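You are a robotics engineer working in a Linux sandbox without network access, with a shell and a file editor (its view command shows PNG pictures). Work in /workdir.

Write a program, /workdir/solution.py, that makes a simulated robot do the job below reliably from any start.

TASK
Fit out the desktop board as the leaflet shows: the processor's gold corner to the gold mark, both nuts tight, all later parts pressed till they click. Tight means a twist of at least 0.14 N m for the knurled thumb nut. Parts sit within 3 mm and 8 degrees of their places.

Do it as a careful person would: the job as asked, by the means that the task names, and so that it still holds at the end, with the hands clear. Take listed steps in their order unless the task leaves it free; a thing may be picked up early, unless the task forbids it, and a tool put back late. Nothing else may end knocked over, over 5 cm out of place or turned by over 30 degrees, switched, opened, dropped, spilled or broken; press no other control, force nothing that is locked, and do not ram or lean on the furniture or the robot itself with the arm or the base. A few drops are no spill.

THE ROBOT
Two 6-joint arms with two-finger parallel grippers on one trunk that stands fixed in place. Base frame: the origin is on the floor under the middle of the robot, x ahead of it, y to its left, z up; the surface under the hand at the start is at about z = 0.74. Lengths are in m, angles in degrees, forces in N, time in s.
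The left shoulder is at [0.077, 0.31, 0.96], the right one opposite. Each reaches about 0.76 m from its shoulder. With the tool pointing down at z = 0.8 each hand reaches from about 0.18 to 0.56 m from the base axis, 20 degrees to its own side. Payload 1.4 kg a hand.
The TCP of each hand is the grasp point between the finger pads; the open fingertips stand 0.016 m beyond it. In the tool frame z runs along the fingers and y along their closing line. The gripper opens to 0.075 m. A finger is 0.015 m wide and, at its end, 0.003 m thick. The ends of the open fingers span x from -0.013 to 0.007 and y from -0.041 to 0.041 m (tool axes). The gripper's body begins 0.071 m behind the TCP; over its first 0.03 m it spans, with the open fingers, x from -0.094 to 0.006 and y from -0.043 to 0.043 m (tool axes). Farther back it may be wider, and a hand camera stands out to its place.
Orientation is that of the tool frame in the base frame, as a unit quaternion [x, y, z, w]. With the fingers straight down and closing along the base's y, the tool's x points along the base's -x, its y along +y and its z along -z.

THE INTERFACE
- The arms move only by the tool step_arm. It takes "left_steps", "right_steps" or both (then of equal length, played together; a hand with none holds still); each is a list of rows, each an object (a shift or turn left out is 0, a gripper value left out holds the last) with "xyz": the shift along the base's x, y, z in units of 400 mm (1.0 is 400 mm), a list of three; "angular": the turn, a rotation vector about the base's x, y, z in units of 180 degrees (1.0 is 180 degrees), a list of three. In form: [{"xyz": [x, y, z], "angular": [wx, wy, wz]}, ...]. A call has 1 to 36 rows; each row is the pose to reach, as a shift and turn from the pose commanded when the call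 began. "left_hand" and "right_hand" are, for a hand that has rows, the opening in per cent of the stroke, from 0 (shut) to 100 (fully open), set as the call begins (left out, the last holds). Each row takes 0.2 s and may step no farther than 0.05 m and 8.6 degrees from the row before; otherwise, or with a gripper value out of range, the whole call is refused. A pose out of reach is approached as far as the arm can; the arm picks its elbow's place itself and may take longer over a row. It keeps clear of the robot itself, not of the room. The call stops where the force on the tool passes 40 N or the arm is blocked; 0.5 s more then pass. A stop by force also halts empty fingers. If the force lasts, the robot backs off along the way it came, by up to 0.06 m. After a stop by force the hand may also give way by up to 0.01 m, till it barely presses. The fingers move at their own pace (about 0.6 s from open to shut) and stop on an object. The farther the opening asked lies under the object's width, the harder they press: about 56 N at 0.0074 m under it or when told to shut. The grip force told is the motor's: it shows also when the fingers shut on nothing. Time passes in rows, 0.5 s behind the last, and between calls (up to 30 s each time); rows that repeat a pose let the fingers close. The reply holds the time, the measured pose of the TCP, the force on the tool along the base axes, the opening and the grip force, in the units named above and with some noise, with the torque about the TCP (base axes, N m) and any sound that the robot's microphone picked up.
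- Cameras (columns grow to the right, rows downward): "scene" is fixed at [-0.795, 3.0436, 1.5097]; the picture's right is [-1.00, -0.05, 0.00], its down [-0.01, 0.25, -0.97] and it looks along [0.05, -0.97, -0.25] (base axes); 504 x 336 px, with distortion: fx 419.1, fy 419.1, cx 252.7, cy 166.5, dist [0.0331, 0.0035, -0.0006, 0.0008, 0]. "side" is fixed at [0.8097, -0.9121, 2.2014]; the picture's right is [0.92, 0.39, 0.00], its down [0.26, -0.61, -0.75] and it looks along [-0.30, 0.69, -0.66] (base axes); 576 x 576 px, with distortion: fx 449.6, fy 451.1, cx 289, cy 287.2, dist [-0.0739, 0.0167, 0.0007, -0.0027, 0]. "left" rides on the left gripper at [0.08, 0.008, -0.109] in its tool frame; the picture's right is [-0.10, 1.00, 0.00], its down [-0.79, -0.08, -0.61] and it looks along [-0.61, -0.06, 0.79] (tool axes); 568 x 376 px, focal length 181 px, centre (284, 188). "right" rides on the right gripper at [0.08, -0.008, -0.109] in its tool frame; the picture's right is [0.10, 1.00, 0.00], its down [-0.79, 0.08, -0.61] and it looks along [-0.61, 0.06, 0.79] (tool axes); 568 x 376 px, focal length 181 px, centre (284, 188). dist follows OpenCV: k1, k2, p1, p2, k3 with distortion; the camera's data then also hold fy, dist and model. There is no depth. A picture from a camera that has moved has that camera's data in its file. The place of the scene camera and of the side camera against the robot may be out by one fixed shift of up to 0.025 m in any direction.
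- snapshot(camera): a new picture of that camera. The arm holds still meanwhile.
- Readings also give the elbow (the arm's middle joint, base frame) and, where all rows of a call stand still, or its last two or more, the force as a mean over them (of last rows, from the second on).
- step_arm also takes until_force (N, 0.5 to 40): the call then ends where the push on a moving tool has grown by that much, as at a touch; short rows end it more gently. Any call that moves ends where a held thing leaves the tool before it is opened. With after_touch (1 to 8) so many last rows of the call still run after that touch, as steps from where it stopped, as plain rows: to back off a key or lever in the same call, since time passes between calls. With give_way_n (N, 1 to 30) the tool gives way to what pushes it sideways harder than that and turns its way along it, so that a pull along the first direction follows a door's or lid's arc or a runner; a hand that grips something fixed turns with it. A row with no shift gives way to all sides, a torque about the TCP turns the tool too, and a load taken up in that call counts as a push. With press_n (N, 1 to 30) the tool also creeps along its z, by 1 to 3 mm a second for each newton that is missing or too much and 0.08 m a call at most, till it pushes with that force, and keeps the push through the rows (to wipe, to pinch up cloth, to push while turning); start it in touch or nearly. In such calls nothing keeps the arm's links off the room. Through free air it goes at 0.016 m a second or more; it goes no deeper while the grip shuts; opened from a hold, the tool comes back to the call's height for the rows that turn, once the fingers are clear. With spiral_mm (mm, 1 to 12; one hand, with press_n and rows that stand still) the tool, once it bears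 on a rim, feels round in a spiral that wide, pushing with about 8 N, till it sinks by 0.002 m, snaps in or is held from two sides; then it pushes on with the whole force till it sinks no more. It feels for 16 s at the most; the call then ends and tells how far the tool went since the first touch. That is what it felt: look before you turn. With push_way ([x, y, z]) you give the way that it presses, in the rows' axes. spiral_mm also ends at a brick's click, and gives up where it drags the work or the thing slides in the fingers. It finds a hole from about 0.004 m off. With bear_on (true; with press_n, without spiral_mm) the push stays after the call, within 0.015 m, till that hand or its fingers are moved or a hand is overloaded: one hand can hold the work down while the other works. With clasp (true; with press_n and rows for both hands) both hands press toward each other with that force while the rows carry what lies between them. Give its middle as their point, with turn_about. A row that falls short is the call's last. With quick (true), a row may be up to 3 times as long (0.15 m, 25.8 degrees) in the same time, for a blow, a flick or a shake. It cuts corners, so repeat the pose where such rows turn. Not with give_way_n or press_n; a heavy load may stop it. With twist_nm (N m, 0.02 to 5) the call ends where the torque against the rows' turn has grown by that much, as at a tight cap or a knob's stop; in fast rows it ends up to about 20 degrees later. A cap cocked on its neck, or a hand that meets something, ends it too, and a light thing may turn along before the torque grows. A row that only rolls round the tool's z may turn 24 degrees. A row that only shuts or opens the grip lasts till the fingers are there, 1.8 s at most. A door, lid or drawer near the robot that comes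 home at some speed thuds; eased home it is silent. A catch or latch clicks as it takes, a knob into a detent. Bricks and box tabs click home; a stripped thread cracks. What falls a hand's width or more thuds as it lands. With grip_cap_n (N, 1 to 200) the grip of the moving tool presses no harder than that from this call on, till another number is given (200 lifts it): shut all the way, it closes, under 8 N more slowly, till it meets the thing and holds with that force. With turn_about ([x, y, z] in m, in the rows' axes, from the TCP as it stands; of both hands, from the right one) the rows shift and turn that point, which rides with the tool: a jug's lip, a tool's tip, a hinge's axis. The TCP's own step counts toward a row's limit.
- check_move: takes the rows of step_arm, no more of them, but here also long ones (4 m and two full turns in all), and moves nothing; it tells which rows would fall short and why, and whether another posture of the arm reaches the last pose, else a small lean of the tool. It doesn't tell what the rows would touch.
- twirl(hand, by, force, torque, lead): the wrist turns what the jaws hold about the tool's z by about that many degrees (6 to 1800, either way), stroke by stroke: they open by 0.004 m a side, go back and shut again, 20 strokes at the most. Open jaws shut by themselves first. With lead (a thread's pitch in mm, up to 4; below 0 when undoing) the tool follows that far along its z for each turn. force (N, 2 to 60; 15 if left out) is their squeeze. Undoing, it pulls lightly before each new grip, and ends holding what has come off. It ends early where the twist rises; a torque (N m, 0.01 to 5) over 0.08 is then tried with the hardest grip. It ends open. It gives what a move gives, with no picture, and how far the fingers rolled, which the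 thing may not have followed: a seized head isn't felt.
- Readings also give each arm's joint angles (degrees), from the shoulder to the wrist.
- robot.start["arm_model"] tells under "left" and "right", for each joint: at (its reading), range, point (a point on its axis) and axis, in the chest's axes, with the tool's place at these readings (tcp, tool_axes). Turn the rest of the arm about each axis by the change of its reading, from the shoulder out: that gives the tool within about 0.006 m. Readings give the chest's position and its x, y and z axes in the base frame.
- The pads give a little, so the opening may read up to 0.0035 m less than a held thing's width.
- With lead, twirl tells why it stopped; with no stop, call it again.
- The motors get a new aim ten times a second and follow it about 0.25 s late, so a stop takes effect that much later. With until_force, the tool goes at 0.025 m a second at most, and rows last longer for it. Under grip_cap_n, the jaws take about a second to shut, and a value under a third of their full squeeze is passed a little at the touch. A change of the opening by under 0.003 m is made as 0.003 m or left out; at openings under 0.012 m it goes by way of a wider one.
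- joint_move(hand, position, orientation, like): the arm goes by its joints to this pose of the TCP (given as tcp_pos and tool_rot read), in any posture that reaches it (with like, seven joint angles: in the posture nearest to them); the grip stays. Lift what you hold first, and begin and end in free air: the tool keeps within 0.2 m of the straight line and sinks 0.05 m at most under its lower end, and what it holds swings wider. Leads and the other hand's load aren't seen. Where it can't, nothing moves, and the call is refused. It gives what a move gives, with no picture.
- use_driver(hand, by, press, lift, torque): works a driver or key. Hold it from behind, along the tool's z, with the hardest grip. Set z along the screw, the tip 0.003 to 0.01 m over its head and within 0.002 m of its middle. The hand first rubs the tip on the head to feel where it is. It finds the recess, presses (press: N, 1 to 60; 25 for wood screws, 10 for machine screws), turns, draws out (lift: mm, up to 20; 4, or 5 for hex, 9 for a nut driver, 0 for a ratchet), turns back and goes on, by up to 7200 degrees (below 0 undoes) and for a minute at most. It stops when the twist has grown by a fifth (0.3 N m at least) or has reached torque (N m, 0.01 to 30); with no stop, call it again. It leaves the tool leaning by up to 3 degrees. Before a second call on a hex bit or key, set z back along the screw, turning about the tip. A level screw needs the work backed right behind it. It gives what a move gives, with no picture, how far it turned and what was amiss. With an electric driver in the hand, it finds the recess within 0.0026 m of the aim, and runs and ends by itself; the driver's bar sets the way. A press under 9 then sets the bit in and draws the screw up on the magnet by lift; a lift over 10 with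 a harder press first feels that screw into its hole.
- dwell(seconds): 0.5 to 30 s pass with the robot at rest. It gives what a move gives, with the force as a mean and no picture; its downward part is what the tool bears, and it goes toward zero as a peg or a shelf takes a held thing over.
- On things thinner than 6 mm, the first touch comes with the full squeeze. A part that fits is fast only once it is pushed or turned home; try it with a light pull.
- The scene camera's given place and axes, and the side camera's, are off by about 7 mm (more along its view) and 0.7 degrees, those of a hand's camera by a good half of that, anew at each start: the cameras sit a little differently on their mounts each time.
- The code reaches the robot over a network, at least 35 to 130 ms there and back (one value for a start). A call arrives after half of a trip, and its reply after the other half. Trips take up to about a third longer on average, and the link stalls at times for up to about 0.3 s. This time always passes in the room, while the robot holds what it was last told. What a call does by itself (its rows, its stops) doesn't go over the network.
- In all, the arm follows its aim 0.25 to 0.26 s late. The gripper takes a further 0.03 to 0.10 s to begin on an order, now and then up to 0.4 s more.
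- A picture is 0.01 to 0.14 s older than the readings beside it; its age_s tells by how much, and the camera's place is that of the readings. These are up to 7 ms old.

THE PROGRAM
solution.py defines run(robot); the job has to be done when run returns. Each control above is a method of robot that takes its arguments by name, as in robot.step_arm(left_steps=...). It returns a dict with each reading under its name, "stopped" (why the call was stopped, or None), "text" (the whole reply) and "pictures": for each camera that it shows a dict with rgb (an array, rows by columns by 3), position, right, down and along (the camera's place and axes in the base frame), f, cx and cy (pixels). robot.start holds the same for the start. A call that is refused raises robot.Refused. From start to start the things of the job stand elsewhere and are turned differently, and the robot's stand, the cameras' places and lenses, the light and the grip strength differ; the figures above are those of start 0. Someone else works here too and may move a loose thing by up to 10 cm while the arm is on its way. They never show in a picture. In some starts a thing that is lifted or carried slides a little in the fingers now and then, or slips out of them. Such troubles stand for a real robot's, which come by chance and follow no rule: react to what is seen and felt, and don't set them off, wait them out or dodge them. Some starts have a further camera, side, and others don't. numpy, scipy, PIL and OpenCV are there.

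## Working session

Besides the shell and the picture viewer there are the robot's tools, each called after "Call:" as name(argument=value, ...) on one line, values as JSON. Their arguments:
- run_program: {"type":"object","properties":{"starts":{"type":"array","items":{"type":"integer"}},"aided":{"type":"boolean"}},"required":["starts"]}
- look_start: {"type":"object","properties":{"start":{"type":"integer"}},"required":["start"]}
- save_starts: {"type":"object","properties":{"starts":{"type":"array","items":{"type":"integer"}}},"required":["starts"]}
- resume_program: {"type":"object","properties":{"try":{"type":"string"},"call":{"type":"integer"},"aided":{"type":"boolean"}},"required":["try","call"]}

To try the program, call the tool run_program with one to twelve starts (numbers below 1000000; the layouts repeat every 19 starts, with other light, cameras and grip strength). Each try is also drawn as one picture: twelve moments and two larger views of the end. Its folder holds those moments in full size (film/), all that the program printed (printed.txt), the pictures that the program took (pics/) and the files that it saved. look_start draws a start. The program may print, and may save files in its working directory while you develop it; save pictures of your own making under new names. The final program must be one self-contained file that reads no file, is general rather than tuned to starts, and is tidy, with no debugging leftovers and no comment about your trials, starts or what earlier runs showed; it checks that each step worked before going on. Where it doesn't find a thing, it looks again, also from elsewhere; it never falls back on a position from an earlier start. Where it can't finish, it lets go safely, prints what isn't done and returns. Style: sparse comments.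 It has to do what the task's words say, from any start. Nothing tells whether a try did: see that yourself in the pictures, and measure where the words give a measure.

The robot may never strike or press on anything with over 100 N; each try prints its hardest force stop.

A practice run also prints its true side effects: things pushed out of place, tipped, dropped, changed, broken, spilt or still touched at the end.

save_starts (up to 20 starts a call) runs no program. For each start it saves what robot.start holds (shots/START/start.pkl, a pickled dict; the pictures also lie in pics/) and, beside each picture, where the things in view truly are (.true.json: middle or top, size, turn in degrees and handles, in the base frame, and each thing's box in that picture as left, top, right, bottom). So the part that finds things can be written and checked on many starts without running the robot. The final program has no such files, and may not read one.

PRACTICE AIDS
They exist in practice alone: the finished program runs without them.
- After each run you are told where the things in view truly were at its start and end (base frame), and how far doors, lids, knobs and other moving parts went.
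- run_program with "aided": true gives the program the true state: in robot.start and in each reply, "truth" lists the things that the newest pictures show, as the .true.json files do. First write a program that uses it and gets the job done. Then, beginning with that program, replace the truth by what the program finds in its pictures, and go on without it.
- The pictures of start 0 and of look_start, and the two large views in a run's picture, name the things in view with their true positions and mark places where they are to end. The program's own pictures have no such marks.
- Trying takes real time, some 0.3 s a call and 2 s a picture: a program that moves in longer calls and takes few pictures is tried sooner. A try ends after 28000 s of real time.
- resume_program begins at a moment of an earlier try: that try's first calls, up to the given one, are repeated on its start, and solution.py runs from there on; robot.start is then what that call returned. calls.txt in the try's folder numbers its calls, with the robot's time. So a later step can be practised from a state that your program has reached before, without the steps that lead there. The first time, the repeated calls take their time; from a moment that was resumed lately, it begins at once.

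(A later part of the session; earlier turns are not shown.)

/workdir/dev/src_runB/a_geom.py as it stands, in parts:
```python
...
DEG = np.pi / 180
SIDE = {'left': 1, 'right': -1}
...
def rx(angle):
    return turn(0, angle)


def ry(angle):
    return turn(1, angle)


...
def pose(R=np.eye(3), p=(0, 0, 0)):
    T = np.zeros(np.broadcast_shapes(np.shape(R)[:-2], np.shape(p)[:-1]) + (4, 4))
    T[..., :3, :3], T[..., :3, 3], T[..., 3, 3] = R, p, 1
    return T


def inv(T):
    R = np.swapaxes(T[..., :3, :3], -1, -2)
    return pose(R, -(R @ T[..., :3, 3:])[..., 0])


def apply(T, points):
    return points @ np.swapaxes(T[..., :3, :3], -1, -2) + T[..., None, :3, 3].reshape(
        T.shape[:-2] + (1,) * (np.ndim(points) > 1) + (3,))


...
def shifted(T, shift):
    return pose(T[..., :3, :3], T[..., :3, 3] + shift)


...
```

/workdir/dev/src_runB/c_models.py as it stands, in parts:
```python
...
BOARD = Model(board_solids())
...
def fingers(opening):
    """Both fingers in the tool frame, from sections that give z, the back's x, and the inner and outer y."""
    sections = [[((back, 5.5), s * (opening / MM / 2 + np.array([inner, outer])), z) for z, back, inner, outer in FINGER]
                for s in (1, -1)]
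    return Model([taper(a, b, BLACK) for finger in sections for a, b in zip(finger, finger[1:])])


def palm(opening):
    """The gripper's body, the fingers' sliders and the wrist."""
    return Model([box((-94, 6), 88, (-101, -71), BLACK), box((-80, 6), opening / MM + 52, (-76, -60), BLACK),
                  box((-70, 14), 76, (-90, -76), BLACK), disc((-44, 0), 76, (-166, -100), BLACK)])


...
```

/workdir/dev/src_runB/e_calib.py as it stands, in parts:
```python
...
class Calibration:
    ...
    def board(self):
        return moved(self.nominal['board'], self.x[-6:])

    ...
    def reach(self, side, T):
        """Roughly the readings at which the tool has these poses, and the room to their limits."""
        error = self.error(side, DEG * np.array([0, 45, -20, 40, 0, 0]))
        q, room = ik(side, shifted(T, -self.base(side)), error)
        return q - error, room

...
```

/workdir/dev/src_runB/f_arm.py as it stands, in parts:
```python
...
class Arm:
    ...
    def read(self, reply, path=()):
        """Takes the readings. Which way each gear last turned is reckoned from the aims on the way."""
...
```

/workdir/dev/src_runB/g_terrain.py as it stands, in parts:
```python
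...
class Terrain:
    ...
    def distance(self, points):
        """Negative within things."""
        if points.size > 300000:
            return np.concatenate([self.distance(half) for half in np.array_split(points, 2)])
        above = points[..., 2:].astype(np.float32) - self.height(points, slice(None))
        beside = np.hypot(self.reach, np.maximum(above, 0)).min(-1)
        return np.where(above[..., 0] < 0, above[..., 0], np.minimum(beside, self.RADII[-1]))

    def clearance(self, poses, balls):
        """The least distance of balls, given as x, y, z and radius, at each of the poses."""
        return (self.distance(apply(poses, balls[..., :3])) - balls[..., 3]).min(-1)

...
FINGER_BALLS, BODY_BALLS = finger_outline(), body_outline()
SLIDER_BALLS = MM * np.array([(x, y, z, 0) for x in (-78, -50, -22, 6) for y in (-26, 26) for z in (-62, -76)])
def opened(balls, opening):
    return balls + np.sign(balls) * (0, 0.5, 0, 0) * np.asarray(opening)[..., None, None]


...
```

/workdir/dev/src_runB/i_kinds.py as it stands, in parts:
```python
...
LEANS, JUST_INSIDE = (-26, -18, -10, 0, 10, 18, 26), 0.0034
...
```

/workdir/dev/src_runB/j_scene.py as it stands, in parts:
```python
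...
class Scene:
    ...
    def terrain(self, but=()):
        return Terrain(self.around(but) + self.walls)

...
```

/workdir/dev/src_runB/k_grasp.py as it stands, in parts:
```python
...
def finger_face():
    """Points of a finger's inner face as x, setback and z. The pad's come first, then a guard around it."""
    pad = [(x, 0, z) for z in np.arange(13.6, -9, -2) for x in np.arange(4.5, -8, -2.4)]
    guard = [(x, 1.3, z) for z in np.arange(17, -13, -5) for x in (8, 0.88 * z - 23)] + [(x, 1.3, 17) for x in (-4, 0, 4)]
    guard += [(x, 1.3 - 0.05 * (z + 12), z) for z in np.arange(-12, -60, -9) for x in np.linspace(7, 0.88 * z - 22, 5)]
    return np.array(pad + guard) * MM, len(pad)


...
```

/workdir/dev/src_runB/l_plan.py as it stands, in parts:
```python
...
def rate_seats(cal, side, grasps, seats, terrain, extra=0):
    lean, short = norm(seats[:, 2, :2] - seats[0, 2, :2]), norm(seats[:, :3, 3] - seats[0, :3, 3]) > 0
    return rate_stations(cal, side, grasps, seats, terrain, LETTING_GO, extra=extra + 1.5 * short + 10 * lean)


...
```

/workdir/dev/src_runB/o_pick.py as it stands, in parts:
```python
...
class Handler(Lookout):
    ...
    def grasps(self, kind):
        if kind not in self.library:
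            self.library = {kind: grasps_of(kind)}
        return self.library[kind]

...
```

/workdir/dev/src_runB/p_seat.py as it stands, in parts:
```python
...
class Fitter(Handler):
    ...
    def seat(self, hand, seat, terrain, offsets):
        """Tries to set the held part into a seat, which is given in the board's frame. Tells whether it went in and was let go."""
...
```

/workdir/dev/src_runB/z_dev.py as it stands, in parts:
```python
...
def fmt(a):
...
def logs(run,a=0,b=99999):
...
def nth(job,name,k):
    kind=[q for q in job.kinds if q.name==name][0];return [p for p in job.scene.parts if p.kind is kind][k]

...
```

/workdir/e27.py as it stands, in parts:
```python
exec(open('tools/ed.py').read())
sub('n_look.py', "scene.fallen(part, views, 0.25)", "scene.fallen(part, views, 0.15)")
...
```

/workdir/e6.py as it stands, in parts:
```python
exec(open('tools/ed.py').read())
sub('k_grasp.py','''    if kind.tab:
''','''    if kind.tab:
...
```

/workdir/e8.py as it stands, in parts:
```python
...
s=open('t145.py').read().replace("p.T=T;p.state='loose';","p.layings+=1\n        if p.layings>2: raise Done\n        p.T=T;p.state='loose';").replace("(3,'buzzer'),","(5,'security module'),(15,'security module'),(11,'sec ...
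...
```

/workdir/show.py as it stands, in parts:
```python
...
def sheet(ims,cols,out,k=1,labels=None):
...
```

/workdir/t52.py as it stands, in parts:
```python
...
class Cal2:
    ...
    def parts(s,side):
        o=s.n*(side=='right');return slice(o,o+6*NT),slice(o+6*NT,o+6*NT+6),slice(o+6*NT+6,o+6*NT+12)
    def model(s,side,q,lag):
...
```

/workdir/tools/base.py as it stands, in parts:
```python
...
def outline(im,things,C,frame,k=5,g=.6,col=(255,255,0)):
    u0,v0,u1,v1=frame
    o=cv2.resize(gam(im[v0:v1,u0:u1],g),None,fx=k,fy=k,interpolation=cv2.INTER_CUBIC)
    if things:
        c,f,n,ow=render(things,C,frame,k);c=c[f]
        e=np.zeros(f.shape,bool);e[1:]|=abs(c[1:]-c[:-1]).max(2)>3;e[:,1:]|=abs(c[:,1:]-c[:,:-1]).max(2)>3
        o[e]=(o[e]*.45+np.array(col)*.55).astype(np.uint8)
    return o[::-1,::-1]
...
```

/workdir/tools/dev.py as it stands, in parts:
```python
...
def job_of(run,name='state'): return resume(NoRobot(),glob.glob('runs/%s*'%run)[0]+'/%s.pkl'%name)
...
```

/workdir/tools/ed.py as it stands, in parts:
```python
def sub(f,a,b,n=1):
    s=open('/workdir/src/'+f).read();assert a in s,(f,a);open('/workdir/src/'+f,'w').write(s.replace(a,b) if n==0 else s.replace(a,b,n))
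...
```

View /workdir/v/a.png

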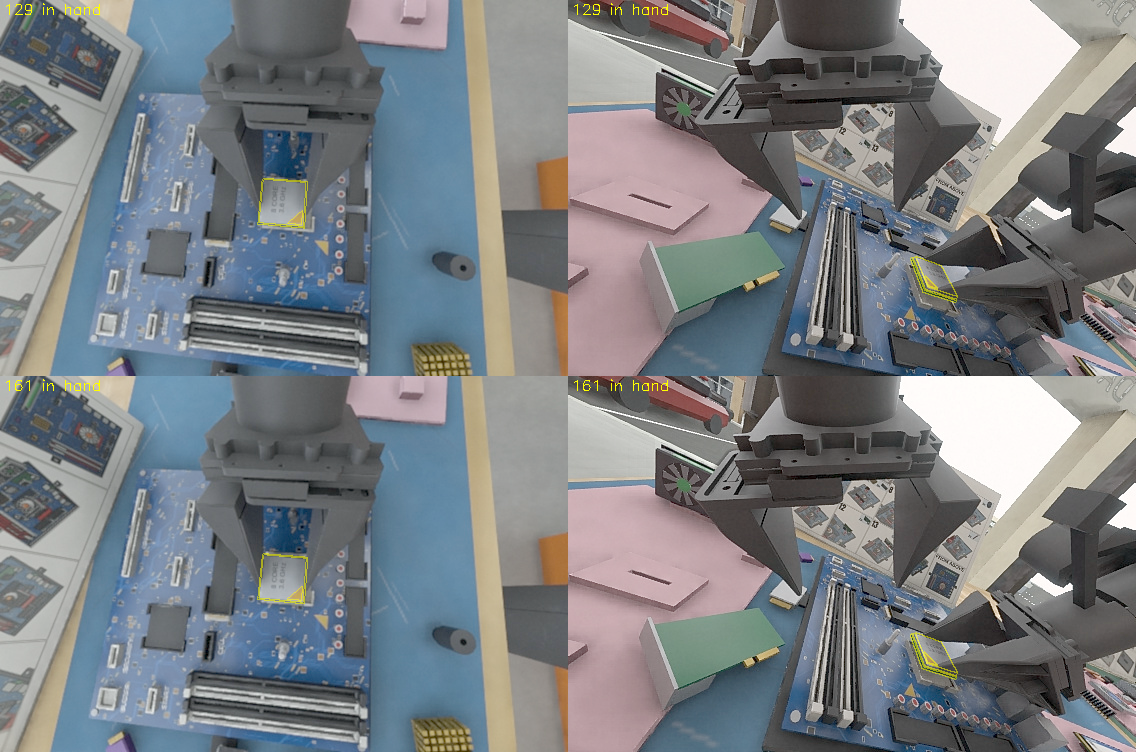

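```bash
cd /workdir; cat > t181.py <<'E'
exec(open('tools/dev.py').read())
job=job_of('052_start182','after_survey');sc=job.scene
SH,LG,RU=logs('052_start182',0,400)
v=[s for s in SH if s[0]==129][0][2]
T=v['tool'];print(fmt(T),fmt(sc.board))
ter=sc.terrain([sc.parts[0]])
for nm,b in(('body',BODY_BALLS),('slider',opened(SLIDER_BALLS,.04)),('fing',opened(FINGER_BALLS,.04))):
    p=apply(T,b[:,:3]);d=ter.distance(p)-b[:,3];k=d.argmin();print(nm,d[k],b[k]*1e3,apply(inv(sc.board),p[k])*1e3,'lowest',apply(inv(sc.board),p[(p[:,2]-b[:,3]).argmin()])*1e3,b[(p[:,2]-b[:,3]).argmin(),3])
for p in sc.parts:
    if p.T is not None and p.state=='loose': print(p.kind.name,np.round(apply(inv(sc.board),p.middle)*1e3))
E
(ulimit -v 3000000; timeout 200 python3 -u t181.py); grep -n "def board" -A32 src/c_models.py; grep -n "BODY_BALLS\|^def palm" -A3 src/*.py | grep -v "l_plan\|k_grasp" | head -50; python3 tools/shots.py 052_start182 1 1 161f;python3 -c "
import cv2;a=cv2.imread('/workdir/v/a.png');cv2.imwrite('/workdir/v/b.png',cv2.resize(a[376+130:752,330:568],None,fx=4,fy=4,interpolation=cv2.INTER_CUBIC))"
```

```text
at[567 -41 781] z[-0.    0.49 -0.87] y[ 1. -0. -0.] at[612 -23 755] z[0. 0. 1.] y[ 0.  1. -0.]
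body 0.019761906936764717 [-94.  -21.5 -71.    0. ] [ -66.38 -134.71   42.46] lowest [  -1.88 -134.78   42.33] 0.0
slider 0.015129251405596733 [-78.  46. -62.   0.] [   1.14 -116.43   42.26] lowest [   1.14 -116.43   42.26] 0.0
fing 0.0063187479972839355 [ -7.   -20.05  15.5    0.  ] [-64.86 -16.58   9.32] lowest [-22.11 -16.64   9.24] 0.0
cooler [  19. -299.    2.]
thumb nut [-189.   27.   -3.]
thumb nut [  94. -316.   -3.]
fan [ 176. -316.   -8.]
square heat sink [-185.  114.   -8.]
long heat sink [   6. -428.   -8.]
long heat sink [-230.  289.   -8.]
security module [ 96. 149. -11.]
buzzer [ -81. -164.  -10.]
start button [-181.  232.   -4.]
wireless module [ -6. 151. -10.]
network card [-79. 175.  -7.]
30:def board_solids():
31-    solids = [box(244, 244, (-1.6, 0), BLUE), box(255, 255, (-14, -8.7), BLACK), box(23, 299, (-14, -10.5), BLACK)]
32-    solids += [disc((0, y), 9, (-11, -7.2), WHITE) for y in (-139.7, 139.7)]
33-    solids += [disc((x, y), 6, (0, 1.5), SILVER, hard=False) for x in (-116, 116) for y in (-116, 116)]
34-    solids += tray(SOCKET, (40.5, 40.5), 3, 3, 5.7, WHITE, 20) + tray((62, 38), (36.6, 36.6), 1.9, 1.5, 4, BLACK, 20)
35-    solids += tray((14, -20), (22.6, 80.7), 1.9, 2, 9, BLACK, 34) + [box(22, (22.3, 27.5), (0, 5.5), WHITE, (14, 0))]
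36-    solids += tray((104, 102), (12.8, 12.8), 2, 1, 4.3, WHITE)
37-    for y in (18, -48):
38-        solids += tray((-109, y), (14.6, 56.6), 1.8, 1, 3.5, BLACK, 26)
39-    for at, length in (((58, -14), 27.4), ((54, -70), 31.4), ((62, 98), 19.4), ((104, 66), 19.4), ((108, -50), 89.4)):
40-        solids += slot(at, (7.4, length), 6.2, WHITE, 1.8)
41-    solids += slot((18, 50), (8.1, 24.3), 8.5, BLACK, 2)
42-    for y, colour in ((106, WHITE), (96, BLACK), (86, WHITE), (76, BLACK)):
43-        solids += slot((-42, y), (138.2, 7.5), 6, colour, 2.4)
44-        solids += [box(5, 7.5, (0, 10.6), colour, (-42 + x, y)) for x in (-71.6, 71.6)]
45-    for at in STUDS:
46-        solids += [disc(at, 9, (0, 13.8), STEEL), disc(at, 5, (13.8, 31.5), SILVER)]
47-    for x, length, height in ((-16, 24, 27.6), (-46, 22, 15.6), (-72, 18, 29.6), (-96, 18, 25.6)):
48-        solids.append(box(length, 22, (0, height), SILVER, (x, -111)))
49-    for k in range(10):
50-        at = (-93.5, 38 - 13 * k)
51-        solids += [disc(at, 6.1, (0, 6.8), SILVER, sides=8), disc(at, 4.2, (0, 6.85), (160, 70, 75), 2, False, 8)]
52-    return solids + [prism([(-85, 28.5), (-85, 16), (-72.5, 16)], 2, (0, 0.05), GOLD, False)]
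53-
54-
55-BOARD = Model(board_solids())
56-
57-
58-FOAMS = {'network card': ((3, -36), (38, 61), 27), 'wireless module': ((-61, -36), (17, 36), 23),
59-         'start button': ((-104, -74), (16, 28), 15), 'security module': ((-123, -18), (16, 28), 15),
60-         'clock cell': ((78.4, -81.8), (12, 24), 20), 'video card': ((144, -6.5), (24, 116), 86)}
61-
62-
src/c_models.py:185:def palm(opening):
src/c_models.py-186-    """The gripper's body, the fingers' sliders and the wrist."""
src/c_models.py-187-    return Model([box((-94, 6), 88, (-101, -71), BLACK), box((-80, 6), opening / MM + 52, (-76, -60), BLACK),
src/c_models.py-188-                  box((-70, 14), 76, (-90, -76), BLACK), disc((-44, 0), 76, (-166, -100), BLACK)])
--
src/g_terrain.py:68:FINGER_BALLS, BODY_BALLS = finger_outline(), body_outline()
src/g_terrain.py-69-SLIDER_BALLS = MM * np.array([(x, y, z, 0) for x in (-78, -50, -22, 6) for y in (-26, 26) for z in (-62, -76)])
src/g_terrain.py-70-
src/g_terrain.py-71-
--
src/g_terrain.py:77:    return np.vstack([opened(FINGER_BALLS, opening), opened(SLIDER_BALLS, opening), BODY_BALLS])
src/g_terrain.py-78-
src/g_terrain.py-79-
src/g_terrain.py-80-def hand_distance(points, opening, slack=0):
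--
--
--
--
```

View /workdir/v/b.png

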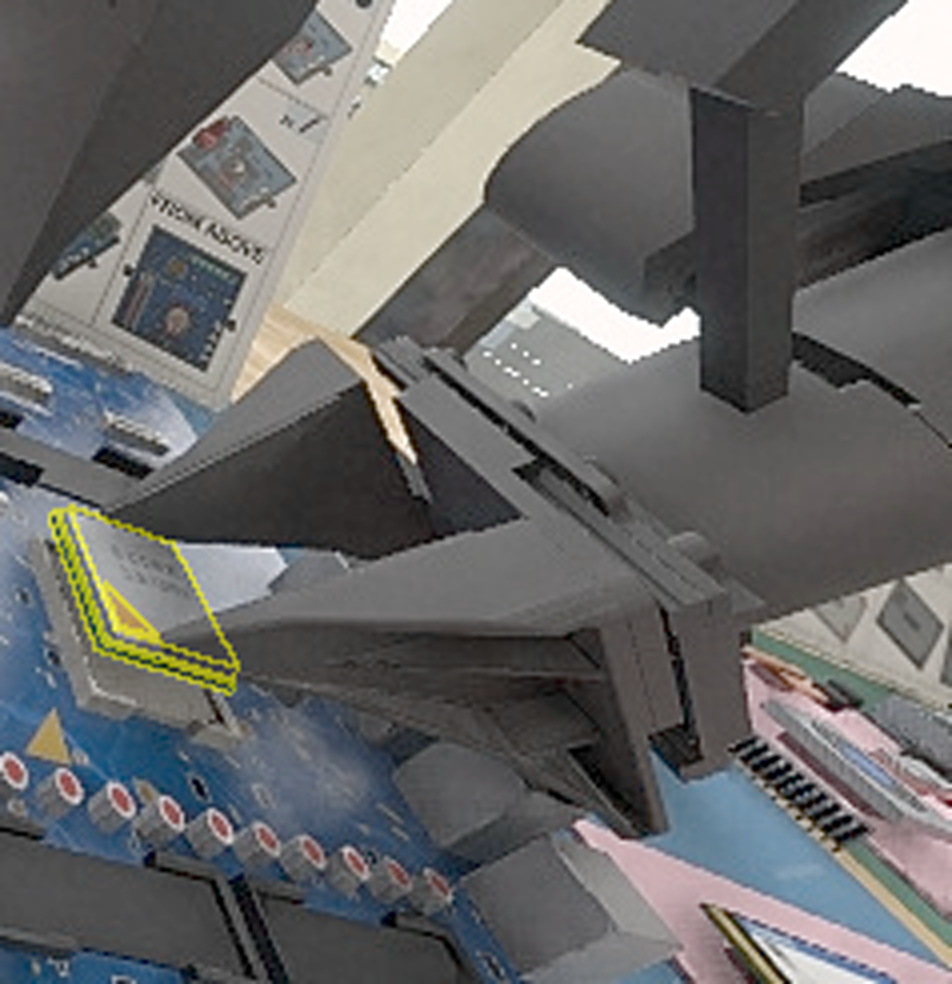

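```bash
cd /workdir; sed -n 168,192p src/c_models.py; sed -n 50,96p src/g_terrain.py; cat > t181.py <<'E'
exec(open('tools/dev.py').read())
job=job_of('052_start182','after_survey');sc=job.scene
SH,LG,RU=logs('052_start182',0,400)
ims=[]
for c in (88,129,161):
    (_,_,v,_),(_,_,w,_)=[s for s in SH if s[0]==c][:2]
    T=v['tool'];ter=sc.terrain([sc.parts[0]])
    b=opened(FINGER_BALLS,.04);p=apply(T,b[:,:3]);d=ter.distance(p);m=b[:,2]<-.02;k=np.flatnonzero(m)[d[m].argmin()];print(c,d[k],b[k]*1e3,apply(inv(sc.board),p[k])*1e3)
    ims.append(outline(cv2.imdecode(w['pixels'],1),[(fingers(v['opening']),T),(palm(v['opening']),T),(BOARD,sc.board)][:2+(c==88)],w['camera'],(0,0,200,200),4))
sheet(ims[:2],2,'v/a.png',1,['a','b'])
E
(ulimit -v 3000000; timeout 200 python3 -u t181.py)
```

```text
def video_card():
    solids = [box(2, (-65.5, 80.4), (5, 66.5), (60, 64, 64)), box((-15.5, -1), (-56, 74.5), (6.5, 63.3), BLACK),
              box((-16, 1), (-66.6, -65.4), (4.5, 70), SILVER), box((-12.3, -3.5), (-49, 68.5), (30, 63.6), (95, 180, 120), hard=False),
              box(2, (-42.4, -26), (0, 5), GOLD), box(2, (-22.5, 42.4), (0, 5), GOLD)]
    return solids + [disc((y, 34), 16, (-15.7, -2), (75, 125, 85), 0, False) for y in (-22.5, 43.5)]


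FINGER = ((14.6, -7, 0.05, 2.7), (-12.2, -30.5, 0.85, 7.5), (-54, -67.6, 3.5, 24.7), (-62, -75, 3.8, 25))


def fingers(opening):
    """Both fingers in the tool frame, from sections that give z, the back's x, and the inner and outer y."""
    sections = [[((back, 5.5), s * (opening / MM / 2 + np.array([inner, outer])), z) for z, back, inner, outer in FINGER]
                for s in (1, -1)]
    return Model([taper(a, b, BLACK) for finger in sections for a, b in zip(finger, finger[1:])])


def palm(opening):
    """The gripper's body, the fingers' sliders and the wrist."""
    return Model([box((-94, 6), 88, (-101, -71), BLACK), box((-80, 6), opening / MM + 52, (-76, -60), BLACK),
                  box((-70, 14), 76, (-90, -76), BLACK), disc((-44, 0), 76, (-166, -100), BLACK)])


CAMERA_CASE = Model([box((66, 108), 46, (-140, -100), BLACK), box((0, 80), 24, (-170, -125), BLACK)])

    for k, level in enumerate((15.5, 11, 7, 2, -4, -12, -21, -31, -42, -54, -8, -16.5, -26, -36.5, -48)):
        rear = np.interp(level, z, back)
        for x in np.linspace(rear, 5.5, 3 + int(-rear / 22) if k < 10 else 2):
            for y in (np.interp(level, z, inner), np.interp(level, z, outer))[7 < level < 15:]:
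                points += [(x, s * y, level, level < 0) for s in (1, -1)]
    return np.array(points) * MM


def body_outline():
    """The gripper's body, the camera with its bracket, and the wrist."""
    points = [(x, y, -71, 0) for x in np.linspace(-94, 6, 6) for y in np.linspace(-43, 43, 5)]
    points += [(x, y, -101, 0) for x in (-94, -44, 6) for y in (-44, 0, 44)]
    points += [(87, 0, -118, 19), (62, 0, -133, 10), (35, 0, -149, 10), (8, 0, -160, 14)]
    points += [(-44 + 24 * np.cos(a), 24 * np.sin(a), z, 16) for a in np.arange(6) * np.pi / 3 for z in (-125, -165, -200)]
    return np.array(points) * MM


LINK_RADIUS = 0.05
FINGER_BALLS, BODY_BALLS = finger_outline(), body_outline()
SLIDER_BALLS = MM * np.array([(x, y, z, 0) for x in (-78, -50, -22, 6) for y in (-26, 26) for z in (-62, -76)])


def opened(balls, opening):
    return balls + np.sign(balls) * (0, 0.5, 0, 0) * np.asarray(opening)[..., None, None]


def hand_balls(opening):
    return np.vstack([opened(FINGER_BALLS, opening), opened(SLIDER_BALLS, opening), BODY_BALLS])


def hand_distance(points, opening, slack=0):
    """How far points in the tool frame are from the fingers, which may open by slack, and from the rest of the hand."""
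    x, y, z = np.moveaxis(points, -1, 0) / np.float32(MM)
    y = abs(y)
    gap = y - opening / MM / 2
    outer = np.maximum(5.3 - 0.18 * z, 2.5 - 0.41 * z) + slack / MM / 2
    finger = np.max([x - 5.5, 0.66 * z - 0.75 * x - 14.9, z - 15, -76 - z, -gap, gap - outer], 0)
    body = np.max([x - 14, -94 - x, np.minimum(y - 44, gap - 26 - slack / MM / 2), z + 60, -230 - z], 0)
    camera = np.max([x - 106, -x, y - 20, z + 99, -175 - z], 0)
    return finger * MM, np.minimum(body, camera) * MM


def link_balls(side, q):
    """Balls of LINK_RADIUS along the upper arm and the forearm."""
    origins = chain(side, q)[1]
    return np.stack([origins[..., j, :] * (1 - t) + origins[..., j + 1, :] * t
                     for j in (1, 2) for t in (0.25, 0.5, 0.75, 1)] + [origins[..., 4, :]], -2)
88 0.00827901903539896 [-62.27 -23.12 -48.     1.  ] [-70.93 -96.49  37.58]
129 0.008537456393241882 [-62.27 -23.12 -48.     1.  ] [-67.96 -95.79  37.84]
161 0.00972008053213358 [-62.27 -23.12 -48.     1.  ] [-68.44 -95.04  38.58]
```

View /workdir/v/a.png

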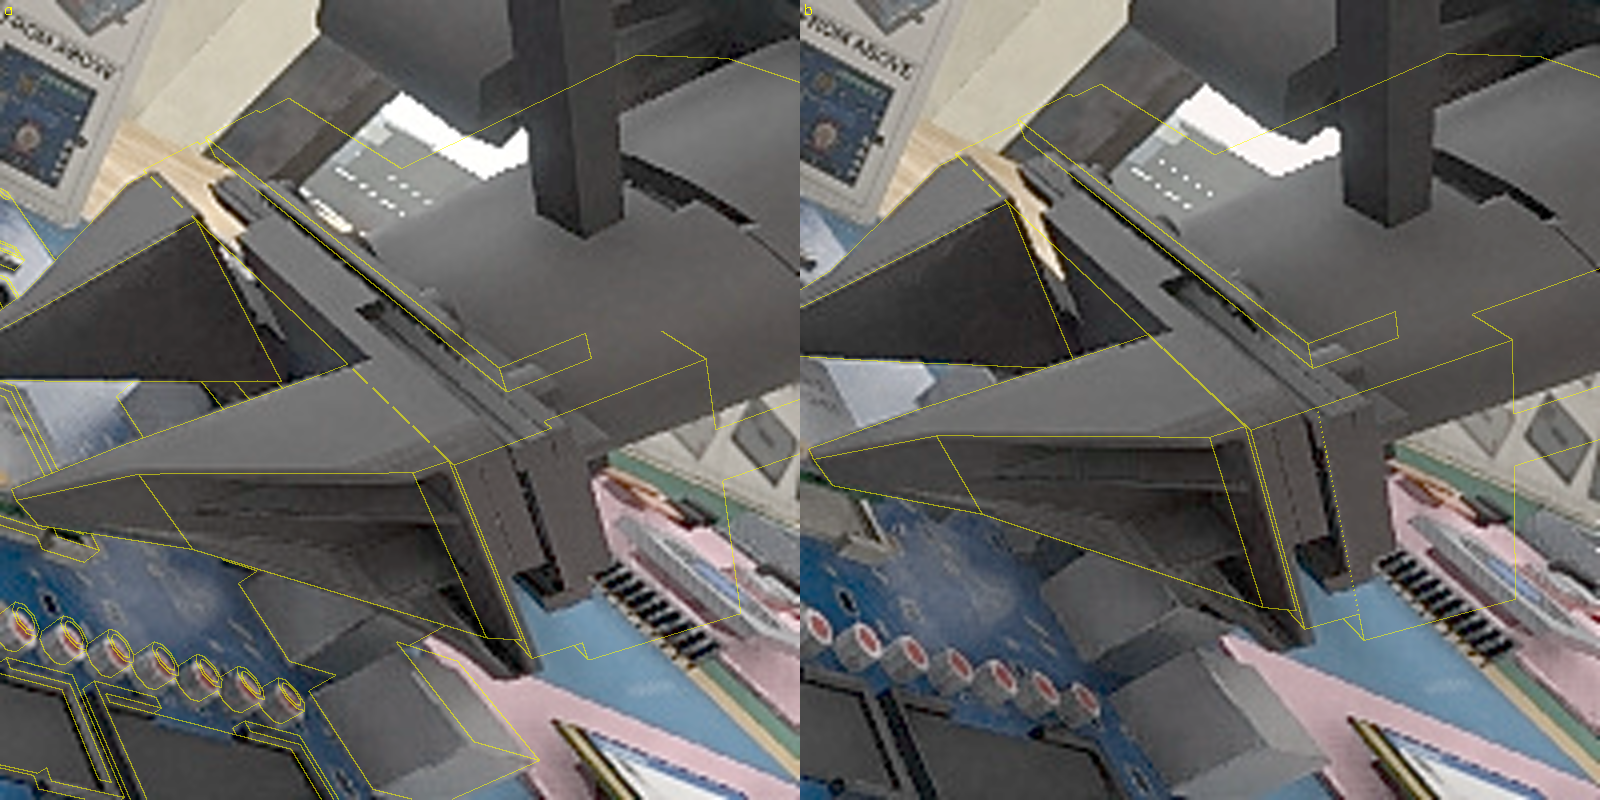

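```bash
cd /workdir; python3 tools/shots.py 052_start189 4 6 1703 1713 1703r 1713r; grep -n "def start_button" -A5 src/c_models.py;  grep -n "def security" -A5 src/c_models.py
```

```text
150:def start_button():
151-    return module(12.5, 20, 20, 14, (210, 170, 30)) + [disc((0, 0), 11, (20, 22), BLACK)]
152-
153-
154-def security():
155-    return module(8, 18, 24, 14, (110, 70, 150))
154:def security():
155-    return module(8, 18, 24, 14, (110, 70, 150))
156-
157-
158-def buzzer():
159-    return [disc((0, 0), 12, (0, 16), BLACK, sides=16), disc((0, 0), 2.5, (0, 16.1), SILVER, 2, False, 8)]
```

View /workdir/v/a.png

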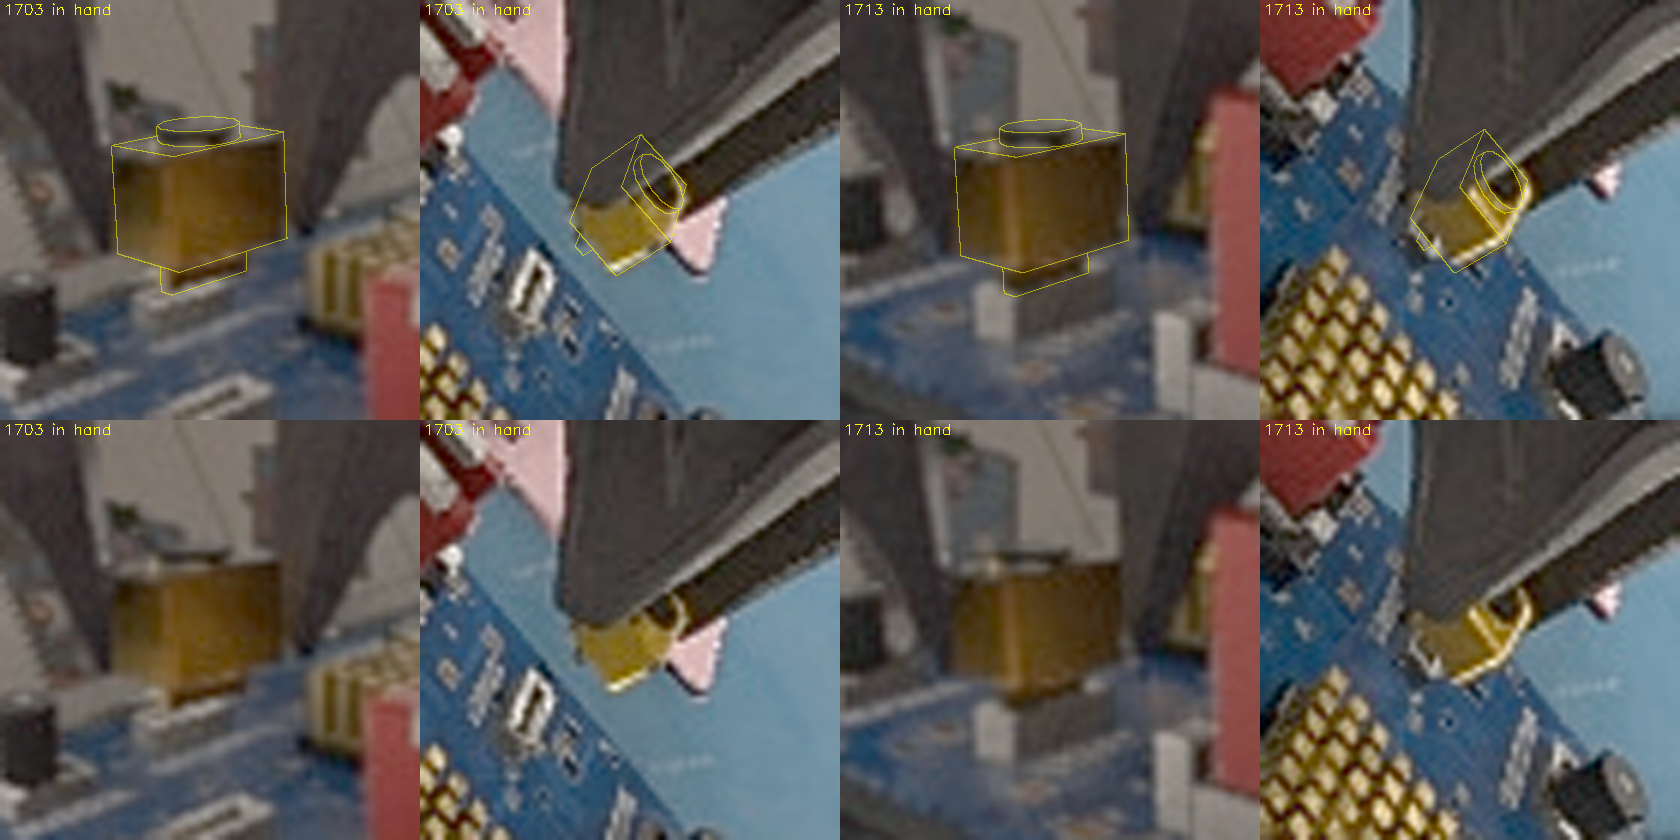

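```bash
cd /workdir; cp -r src dev/src_run052; sed -n 44,50p src/g_terrain.py; cat > t182.py <<'E'
exec(open('tools/dev.py').read())
import time
for run,name,after in (('052_start189','security module','after_memory_stick1'),('052_start182','stick drive','after_clock_cell'),('052_start182','security module','after_memory_stick1')):
    job=job_of(run,after);sc=job.scene;part=nth(job,name,0);g=job.grasps(part.kind);ter=sc.terrain([part])
    print(run,name,fmt(sc.board),len(g))
    for label,S in (('plain',part.kind.seatings),('cants',part.kind.cants)):
        for short in (0,.002):
            if len(S):
                t=time.time();seats=shifted(sc.board@part.seat@np.vstack([part.kind.twins[:1],S]),short*Z)
                out=[]
                for side in SIDE:
                    c=rate_seats(job.cal,side,g,seats,ter)[0]+g.cost;out.append((int(np.isfinite(c).sum()),round(float(c.min()),1)))
                print(' ',label,short,out,'%.1fs'%(time.time()-t))
E
(ulimit -v 3000000; timeout 200 python3 -u t182.py); python3 tools/ev.py 052_start182 1112 1200 "plan,pick,next,STUCK,shut" | head; python3 tools/ev.py 052_start189 1322 1380 "plan,pick,next,STUCK,shut" | head
```

```text
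def finger_outline():
    """Points on both shut fingers from the tips upward, then more on their edges."""
    z, back, inner, outer = np.array(FINGER)[::-1].T
    points = []
    for k, level in enumerate((15.5, 11, 7, 2, -4, -12, -21, -31, -42, -54, -8, -16.5, -26, -36.5, -48)):
052_start189 security module at[562 -77 755] z[-0.  0.  1.] y[ 0.  1. -0.] 10616
  plain 0 [(0, inf), (0, inf)] 0.2s
  plain 0.002 [(0, inf), (0, inf)] 0.2s
  cants 0 [(0, inf), (0, inf)] 0.5s
  cants 0.002 [(2, 11.9), (0, inf)] 0.5s
052_start182 stick drive at[612 -23 755] z[0. 0. 1.] y[ 0.  1. -0.] 5960
  plain 0 [(0, inf), (0, inf)] 0.0s
  plain 0.002 [(0, inf), (0, inf)] 0.0s
052_start182 security module at[612 -23 755] z[0. 0. 1.] y[ 0.  1. -0.] 10616
  plain 0 [(2, 10.2), (0, inf)] 0.1s
  plain 0.002 [(2, 9.9), (0, inf)] 0.1s
  cants 0 [(1, 10.2), (0, inf)] 0.3s
  cants 0.002 [(5, 8.1), (0, inf)] 0.3s
1112 plan inf False False
1112 STUCK the clock cell lies out of reach
1114 plan inf False False
1114 pick stick drive right at[523 -287 762] z[.03 .5 -.87] y[-1 .08 .01] 22.0 38.0 14.0
1118 shut 21.1 [22] 52
1120 next [inf] inf False False
1120 STUCK there is no way to get the stick drive to its place
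1128 plan inf False False
1128 pick stick drive left at[382 92 756] z[0 0 -1] y[.87 .5 0] 22.6 38.6 8.0
1136 shut 21.1 [22.6] 52
1326 plan inf False False
1326 pick security module left at[485 67 756] z[0 0 -1] y[-.93 .37 0] 27.0 36.6 16.0
1336 shut 16.9 [27] 57
1345 plan inf False False
1345 pick security module right at[333 17 762] z[0 0 -1] y[-.38 .93 0] 18.8 34.8 8.0
1353 shut 16.7 [18.8] 57
1362 plan inf False False
1362 pick security module right at[336 -14 762] z[0 0 -1] y[-.32 .95 0] 20.8 36.8 8.0
1367 shut 17.4 [20.8] 57
1376 plan inf False False
```

```bash
cd /workdir; cat > e1.py <<'E'
exec(open('tools/ed.py').read())
sub('g_terrain.py',"rear = np.interp(level, z, back)","rear = min(np.interp(level, z, back), 1.29 * level - 14.8)")
sub('g_terrain.py',"for x in (-78, -50, -22, 6) for y in (-26, 26)","for x in (-92, -60, -27, 6) for y in (-26, 26)")
sub('g_terrain.py',"finger = np.max([x - 5.5, 0.66 * z - 0.75 * x - 14.9, z - 15, -76 - z, -gap, gap - outer], 0)","back = np.minimum(0.66 * z - 0.75 * x - 14.9, 0.79 * z - 0.61 * x - 9.1)\n    finger = np.max([x - 5.5, back, z - 15, -76 - z, -94 - x, -gap, gap - outer], 0)")
sub('k_grasp.py',"np.linspace(7, 0.88 * z - 22, 5)]","np.linspace(7, 1.29 * z - 17, 5)]")
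E
python3 e1.py; cat > t183.py <<'E'
exec(open('tools/dev.py').read())
for run,name,after in (('052_start189','security module','after_memory_stick1'),('052_start182','stick drive','after_clock_cell'),('052_start182','security module','after_memory_stick1'),('052_start182','drive heat sink','after_clock_cell')):
    job=job_of(run,after);sc=job.scene;part=nth(job,name,0);g=job.grasps(part.kind);ter=sc.terrain([part]);cal=job.cal
    S=sc.board@part.seat@np.vstack([part.kind.seatings,part.kind.cants]);print(run,name,len(S))
    for side in SIDE:
        rows=[]
        for i,P in enumerate(S):
            T=P@inv(g.G);ok=np.flatnonzero((T[:,2,2]<.05)&(abs(T[:,2,1])<.55));T=T[ok];w=g.width[ok]
            room=cal.reach(side,T)[1];k=room>-6*DEG;T,w,room,ok=T[k],w[k],room[k],ok[k]
            if not len(T): continue
            tips=np.min([ter.clearance(shifted(T,.0012*Z),opened(FINGER_BALLS[:40],gap)) for gap in (w+.005,np.maximum(w-.003,0))],0)
            near=ter.clearance(shifted(T,.003*Z),opened(FINGER_BALLS,w+.005));far=np.minimum(ter.clearance(T,BODY_BALLS),ter.clearance(T,opened(SLIDER_BALLS,w+.005)))
            rows.append(np.c_[room/DEG,tips*1e3,near*1e3,far*1e3,np.degrees(np.arccos(-T[:,2,2])),np.degrees(np.arctan2(T[:,1,2],T[:,0,2])),w*1e3,g.cost[ok],np.full(len(T),i)])
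        if not rows: print(side,'none');continue
        r=np.vstack(rows);viol=np.maximum(.5-r[:,0],0)+np.maximum(-r[:,1],0)+np.maximum(-.7-r[:,2],0)+np.maximum(3-r[:,3],0)/2
        print(' ',side,len(r),'room tips near far tilt yaw w cost seat');print(np.round(r[np.argsort(viol-.01*r[:,0])[:5]],1))
E
(ulimit -v 3000000; timeout 200 python3 -u t183.py); grep -n "def reach" -A14 src/e_calib.py; grep -n "^def ik" -A28 src/a_geom.py
```

```text
052_start189 security module 10
  left 2536 room tips near far tilt yaw w cost seat
[[  0.2   3.3   5.4   2.9  52.5 -33.8  18.5   2.7   2. ]
 [  0.2   3.3   5.4   2.9  52.5 -33.8  18.5   2.7   3. ]
 [  7.6  11.1  11.4   2.   57.7 -24.3  19.5   4.4   2. ]
 [  7.6  11.1  11.4   2.   57.7 -24.3  19.5   4.4   3. ]
 [  5.9   6.5   7.4   2.   55.5 -23.3  19.2   5.9   6. ]]
  right 3470 room tips near far tilt yaw w cost seat
[[ 1.  11.6 13.  -3.5 48.  -0.2 18.   4.   3. ]
 [ 1.  11.6 13.  -3.5 48.  -0.2 18.   4.   2. ]
 [11.9 10.2 11.7 -4.  56.  -0.2 18.   4.5  6. ]
 [11.9 10.2 11.7 -4.  56.  -0.2 18.   4.5  7. ]
 [11.8 11.4 13.3 -4.  57.  -0.2 18.   4.   4. ]]
052_start182 stick drive 8
  left 571 room tips near far tilt yaw w cost seat
[[  1.7  -7.9  -6.1  20.8  26.7 -49.8  22.    5.1   2. ]
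 [  5.8  -8.   -6.2  12.7  29.8 -31.5  22.    5.1   1. ]
 [ -0.5  -7.6  -5.8  19.3  23.3 -41.   22.    5.1   2. ]
 [  3.3  -8.3  -6.5  18.1  30.5 -56.6  22.    5.1   2. ]
 [  2.9  -8.3  -6.5  18.1  30.5 -56.6  22.    3.    2. ]]
  right 834 room tips near far tilt yaw w cost seat
[[ 0.2  0.4 -2.3 10.6 50.7 81.7 22.   3.3  3. ]
 [ 1.8  0.3 -3.9  9.  55.6 83.  22.   3.   3. ]
 [ 3.   0.3 -0.2 -4.5 60.5 84.2 22.   2.5  3. ]
 [ 0.1 -1.8 -4.3 10.  50.7 81.7 22.   2.1  3. ]
 [ 2.8 -1.9 -0.2 -6.5 60.5 84.2 22.   1.6  3. ]]
052_start182 security module 10
  left 2704 room tips near far tilt yaw w cost seat
[[  2.1   5.9   7.9   3.4  55.  -35.1  19.2   5.    1. ]
 [  2.1   5.9   7.9   3.4  55.  -35.1  19.2   5.    0. ]
 [  0.3   5.3   7.8   2.9  55.2 -37.3  19.1   4.1   8. ]
 [  0.3   5.3   7.8   2.9  55.2 -37.3  19.1   4.1   9. ]
 [  0.1   8.6  10.5   5.9  55.2 -37.3  19.1   6.    8. ]]
  right 1324 room tips near far tilt yaw w cost seat
[[ -5.3  12.5  10.8 -33.9  71.   -0.1  18.    2.4   6. ]
 [ -5.3  12.5  10.8 -33.9  71.   -0.1  18.    2.4   7. ]
 [ -4.7   7.9   7.9 -36.6  71.   -0.1  18.    4.    6. ]
 [ -4.7   7.9   7.9 -36.6  71.   -0.1  18.    4.    7. ]
 [ -5.6  11.1   8.9 -36.4  71.   -0.1  18.    1.8   6. ]]
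052_start182 drive heat sink 16
  left 4410 room tips near far tilt yaw w cost seat
[[  7.9   0.1   1.9  23.6  35.5 -46.9  22.    4.7   3. ]
 [  7.9   0.1   1.9  23.6  35.5 -46.9  22.    4.7   2. ]
 [  7.    0.4   1.2  21.3  32.4 -39.8  22.    4.4   3. ]
 [  7.    0.4   1.2  21.3  32.4 -39.8  22.    4.4   2. ]
 [  6.4   0.    1.8  16.4  38.8 -66.3  22.    5.2   4. ]]
  right 6072 room tips near far tilt yaw w cost seat
[[16.5  1.1  0.2 26.  29.7 31.4 22.   4.4  3. ]
 [16.5  1.1  0.2 26.  29.7 31.4 22.   4.4  2. ]
 [15.2  1.4  3.1 25.  27.7 21.8 22.   4.1  3. ]
 [15.2  1.4  3.1 25.  27.7 21.8 22.   4.1  2. ]
 [13.7  2.2  3.5 20.3 26.4 11.2 22.   4.3  2. ]]
73:    def reach(self, side, T):
74-        """Roughly the readings at which the tool has these poses, and the room to their limits."""
75-        error = self.error(side, DEG * np.array([0, 45, -20, 40, 0, 0]))
76-        q, room = ik(side, shifted(T, -self.base(side)), error)
77-        return q - error, room
78-
79-    def readings(self, side, T, lag=np.zeros(6)):
80-        q = self.reach(side, T)[0]
81-        for _ in range(3):
82-            error = self.error(side, q, lag)
83-            q = ik(side, shifted(T, -self.base(side)), error)[0] - error
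84-        return q
85-
86-    def camera_model(self, side, q, terms):
87-        """Cameras, and how the board's apparent pose depends on the unknowns and on the joints."""
129:def ik(side, T, error=np.zeros(6)):
130-    """Joint angles, and how far their readings are from the nearest limit. Out of reach that is negative, and the arm points the way."""
131-    R = RAKE.T @ T[..., :3, :3] @ TOOL.T
132-    w = (T[..., :3, 3] - shoulder(side)) @ RAKE - R @ LINKS[5]
133-    base = np.arctan2(w[..., 1], w[..., 0])
134-    R = rz(-base) @ R
135-    pitch = np.arctan2(-R[..., 2, 0], R[..., 0, 0])
136-    x = np.hypot(w[..., 0], w[..., 1]) - LINKS[0, 0] - LINKS[3, 0] * np.cos(pitch)
137-    z = w[..., 2] + LINKS[3, 0] * np.sin(pitch)
138-    a, b = norm(LINKS[1]), norm(LINKS[2])
139-    cosine = (x * x + z * z - a * a - b * b) / (2 * a * b)
140-    straight = np.arctan2(LINKS[2, 0], LINKS[2, 2])
141-    bend = np.arccos(np.clip(cosine, -1, np.cos(LOW[2] + error[2] + straight - 1.2 * DEG)))
142-    upper = np.arctan2(x, z) - np.arctan2(b * np.sin(bend), a + b * np.cos(bend))
143-    elbow = bend - straight
144-    q = np.stack([base, upper, elbow, pitch - upper - elbow, np.arcsin(np.clip(R[..., 1, 0], -1, 1)),
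145-                  np.arctan2(-R[..., 1, 2], R[..., 1, 1])], -1)
146-    room = np.minimum(q - error - LOW, HIGH + error - q)
147-    room[..., 2] = np.minimum(np.cos(LOW[2] + error[2] + straight) - cosine, HIGH[2] + error[2] - elbow)
148-    return q, room.min(-1)
149-
150-
151-def pointing(yaw=0.0, tilt=0.0, roll=0.0):
152-    """Tool axes: fingers down, leaned by tilt toward the heading yaw, and rolled."""
153-    return rz(yaw) @ ry(-tilt) @ np.diag([-1., 1, -1]) @ rz(roll)
154-
155-
156-def weight_torque(side, q):
157-    T, origins, axes = chain(side, q)
```

```bash
cd /workdir; cat > t184.py <<'E'
exec(open('tools/dev.py').read())
job=job_of('052_start182','after_clock_cell');sc=job.scene;part=nth(job,'stick drive',0);g=job.grasps(part.kind);ter=sc.terrain([part]);cal=job.cal;kind=part.kind
def tip(a,b,up): return pose(ry(a*DEG),(-0.0017*np.sin(a*DEG),0,kind.model.high[0]*abs(np.sin(a*DEG))+kind.entry-JUST_INSIDE+up+.04*abs(np.sin(b*DEG))))@pose(rx(b*DEG))
for up in (0,.0015):
  for b in (0,-4,-8):
    out=[]
    for a in (-42,-34,-26,-22,-18,-14,-10,0,10):
        S=(sc.board@part.seat@tip(a,b,up))[None];o=[]
        for side in SIDE:
            c=rate_seats(cal,side,g,S,ter)[0]+g.cost;o.append('%d/%.0f'%(np.isfinite(c).sum(),c.min()) if np.isfinite(c.min()) else '-')
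        out.append('%d:%s'%(a,','.join(o)))
    print(up,b,' '.join(out))
E
(ulimit -v 3000000; timeout 200 python3 -u t184.py); grep -n "^def tray" -A10 src/c_models.py; python3 tools/ev.py 052_start187 659 720 "peck,sits,pressed,next,in hand" | head -20; python3 tools/ev.py 052_start188 860 920 "peck,sits,pressed,next,in hand,STUCK,line" | head -30
```

```text
0 0 -42:-,- -34:-,- -26:-,- -22:-,- -18:-,- -14:-,- -10:-,- 0:-,- 10:-,-
0 -4 -42:-,- -34:-,- -26:-,- -22:-,- -18:-,- -14:-,- -10:-,1/17 0:-,- 10:-,-
0 -8 -42:-,- -34:-,- -26:-,8/5 -22:-,14/4 -18:-,18/3 -14:-,19/4 -10:-,9/9 0:-,- 10:-,-
0.0015 0 -42:-,- -34:-,- -26:-,- -22:-,- -18:-,- -14:-,- -10:-,- 0:-,- 10:-,-
0.0015 -4 -42:-,- -34:-,- -26:-,1/10 -22:-,4/9 -18:-,5/9 -14:-,3/12 -10:-,1/13 0:-,- 10:-,-
0.0015 -8 -42:-,- -34:-,- -26:-,15/3 -22:-,18/3 -18:-,22/3 -14:-,21/4 -10:-,11/7 0:-,- 10:-,-
21:def tray(at, inner, wall, floor, height, colour, gap=0):
22-    return rim(at, inner, wall, (0, height), colour, gap) + [box(*inner, (0, floor), colour, at)]
23-
24-
25-def slot(at, outer, height, colour, wall=2.3):
26-    return [box(*outer, (0, height), colour, at),
27-            box(*np.subtract(outer, 2 * wall), (0, height + 0.03), np.multiply(colour, 0.3), at, False)]
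28-
29-
30-def board_solids():
31-    solids = [box(244, 244, (-1.6, 0), BLUE), box(255, 255, (-14, -8.7), BLACK), box(23, 299, (-14, -10.5), BLACK)]
669 ih .97/.84/1.0 [-1.3 -.1 -.4 .1 .2 -.1]
669 next [7.42] 7.42 False False
673 ih .91/.81/1.0 [-1.4 -.1 -.3 .5 .8 .1]
688 peck 1.3 [1.2 -.6 4.7 -.4 -.2 -.1] 4.5 E(-1 0 0 t0/1)
695 sits .99/.89/1.0 [-.2 -3.5 4 -3.4 1.3 .2] E(-1 1 0 t4/5)
869 ih .93/.86/1.0 [-.4 -.1 -.6 0 .5 -.2]
869 next [6.89] 6.89 False False
873 ih .91/.82/1.0 [.9 -.2 -2.1 -1.1 -.5 -.4]
875 next [6.64] 6.64 False False
880 ih .93/.80/1.0 [1 -.2 -2.4 -.8 -.4 -.3]
882 next [6.7] 6.70 False False
887 ih .83/.78/1.0 [.8 -.2 -1.9 -.8 -.2 -.4]
888 line up [-.5 .6] 4.5 .00
890 ih .87/.78/1.0 [.9 -.2 -2.2 -.5 .2 -.2]
890 line up [-.3 .1] 4.7 .00
894 ih .88/.81/1.0 [1 -.2 -2.6 -.5 .1 -.2]
894 peck 1.7 [-1.5 2.4 4.7 .3 0 0] .1 E(0 1 2 t0/0)
897 STUCK the stick drive does not go into its place
```

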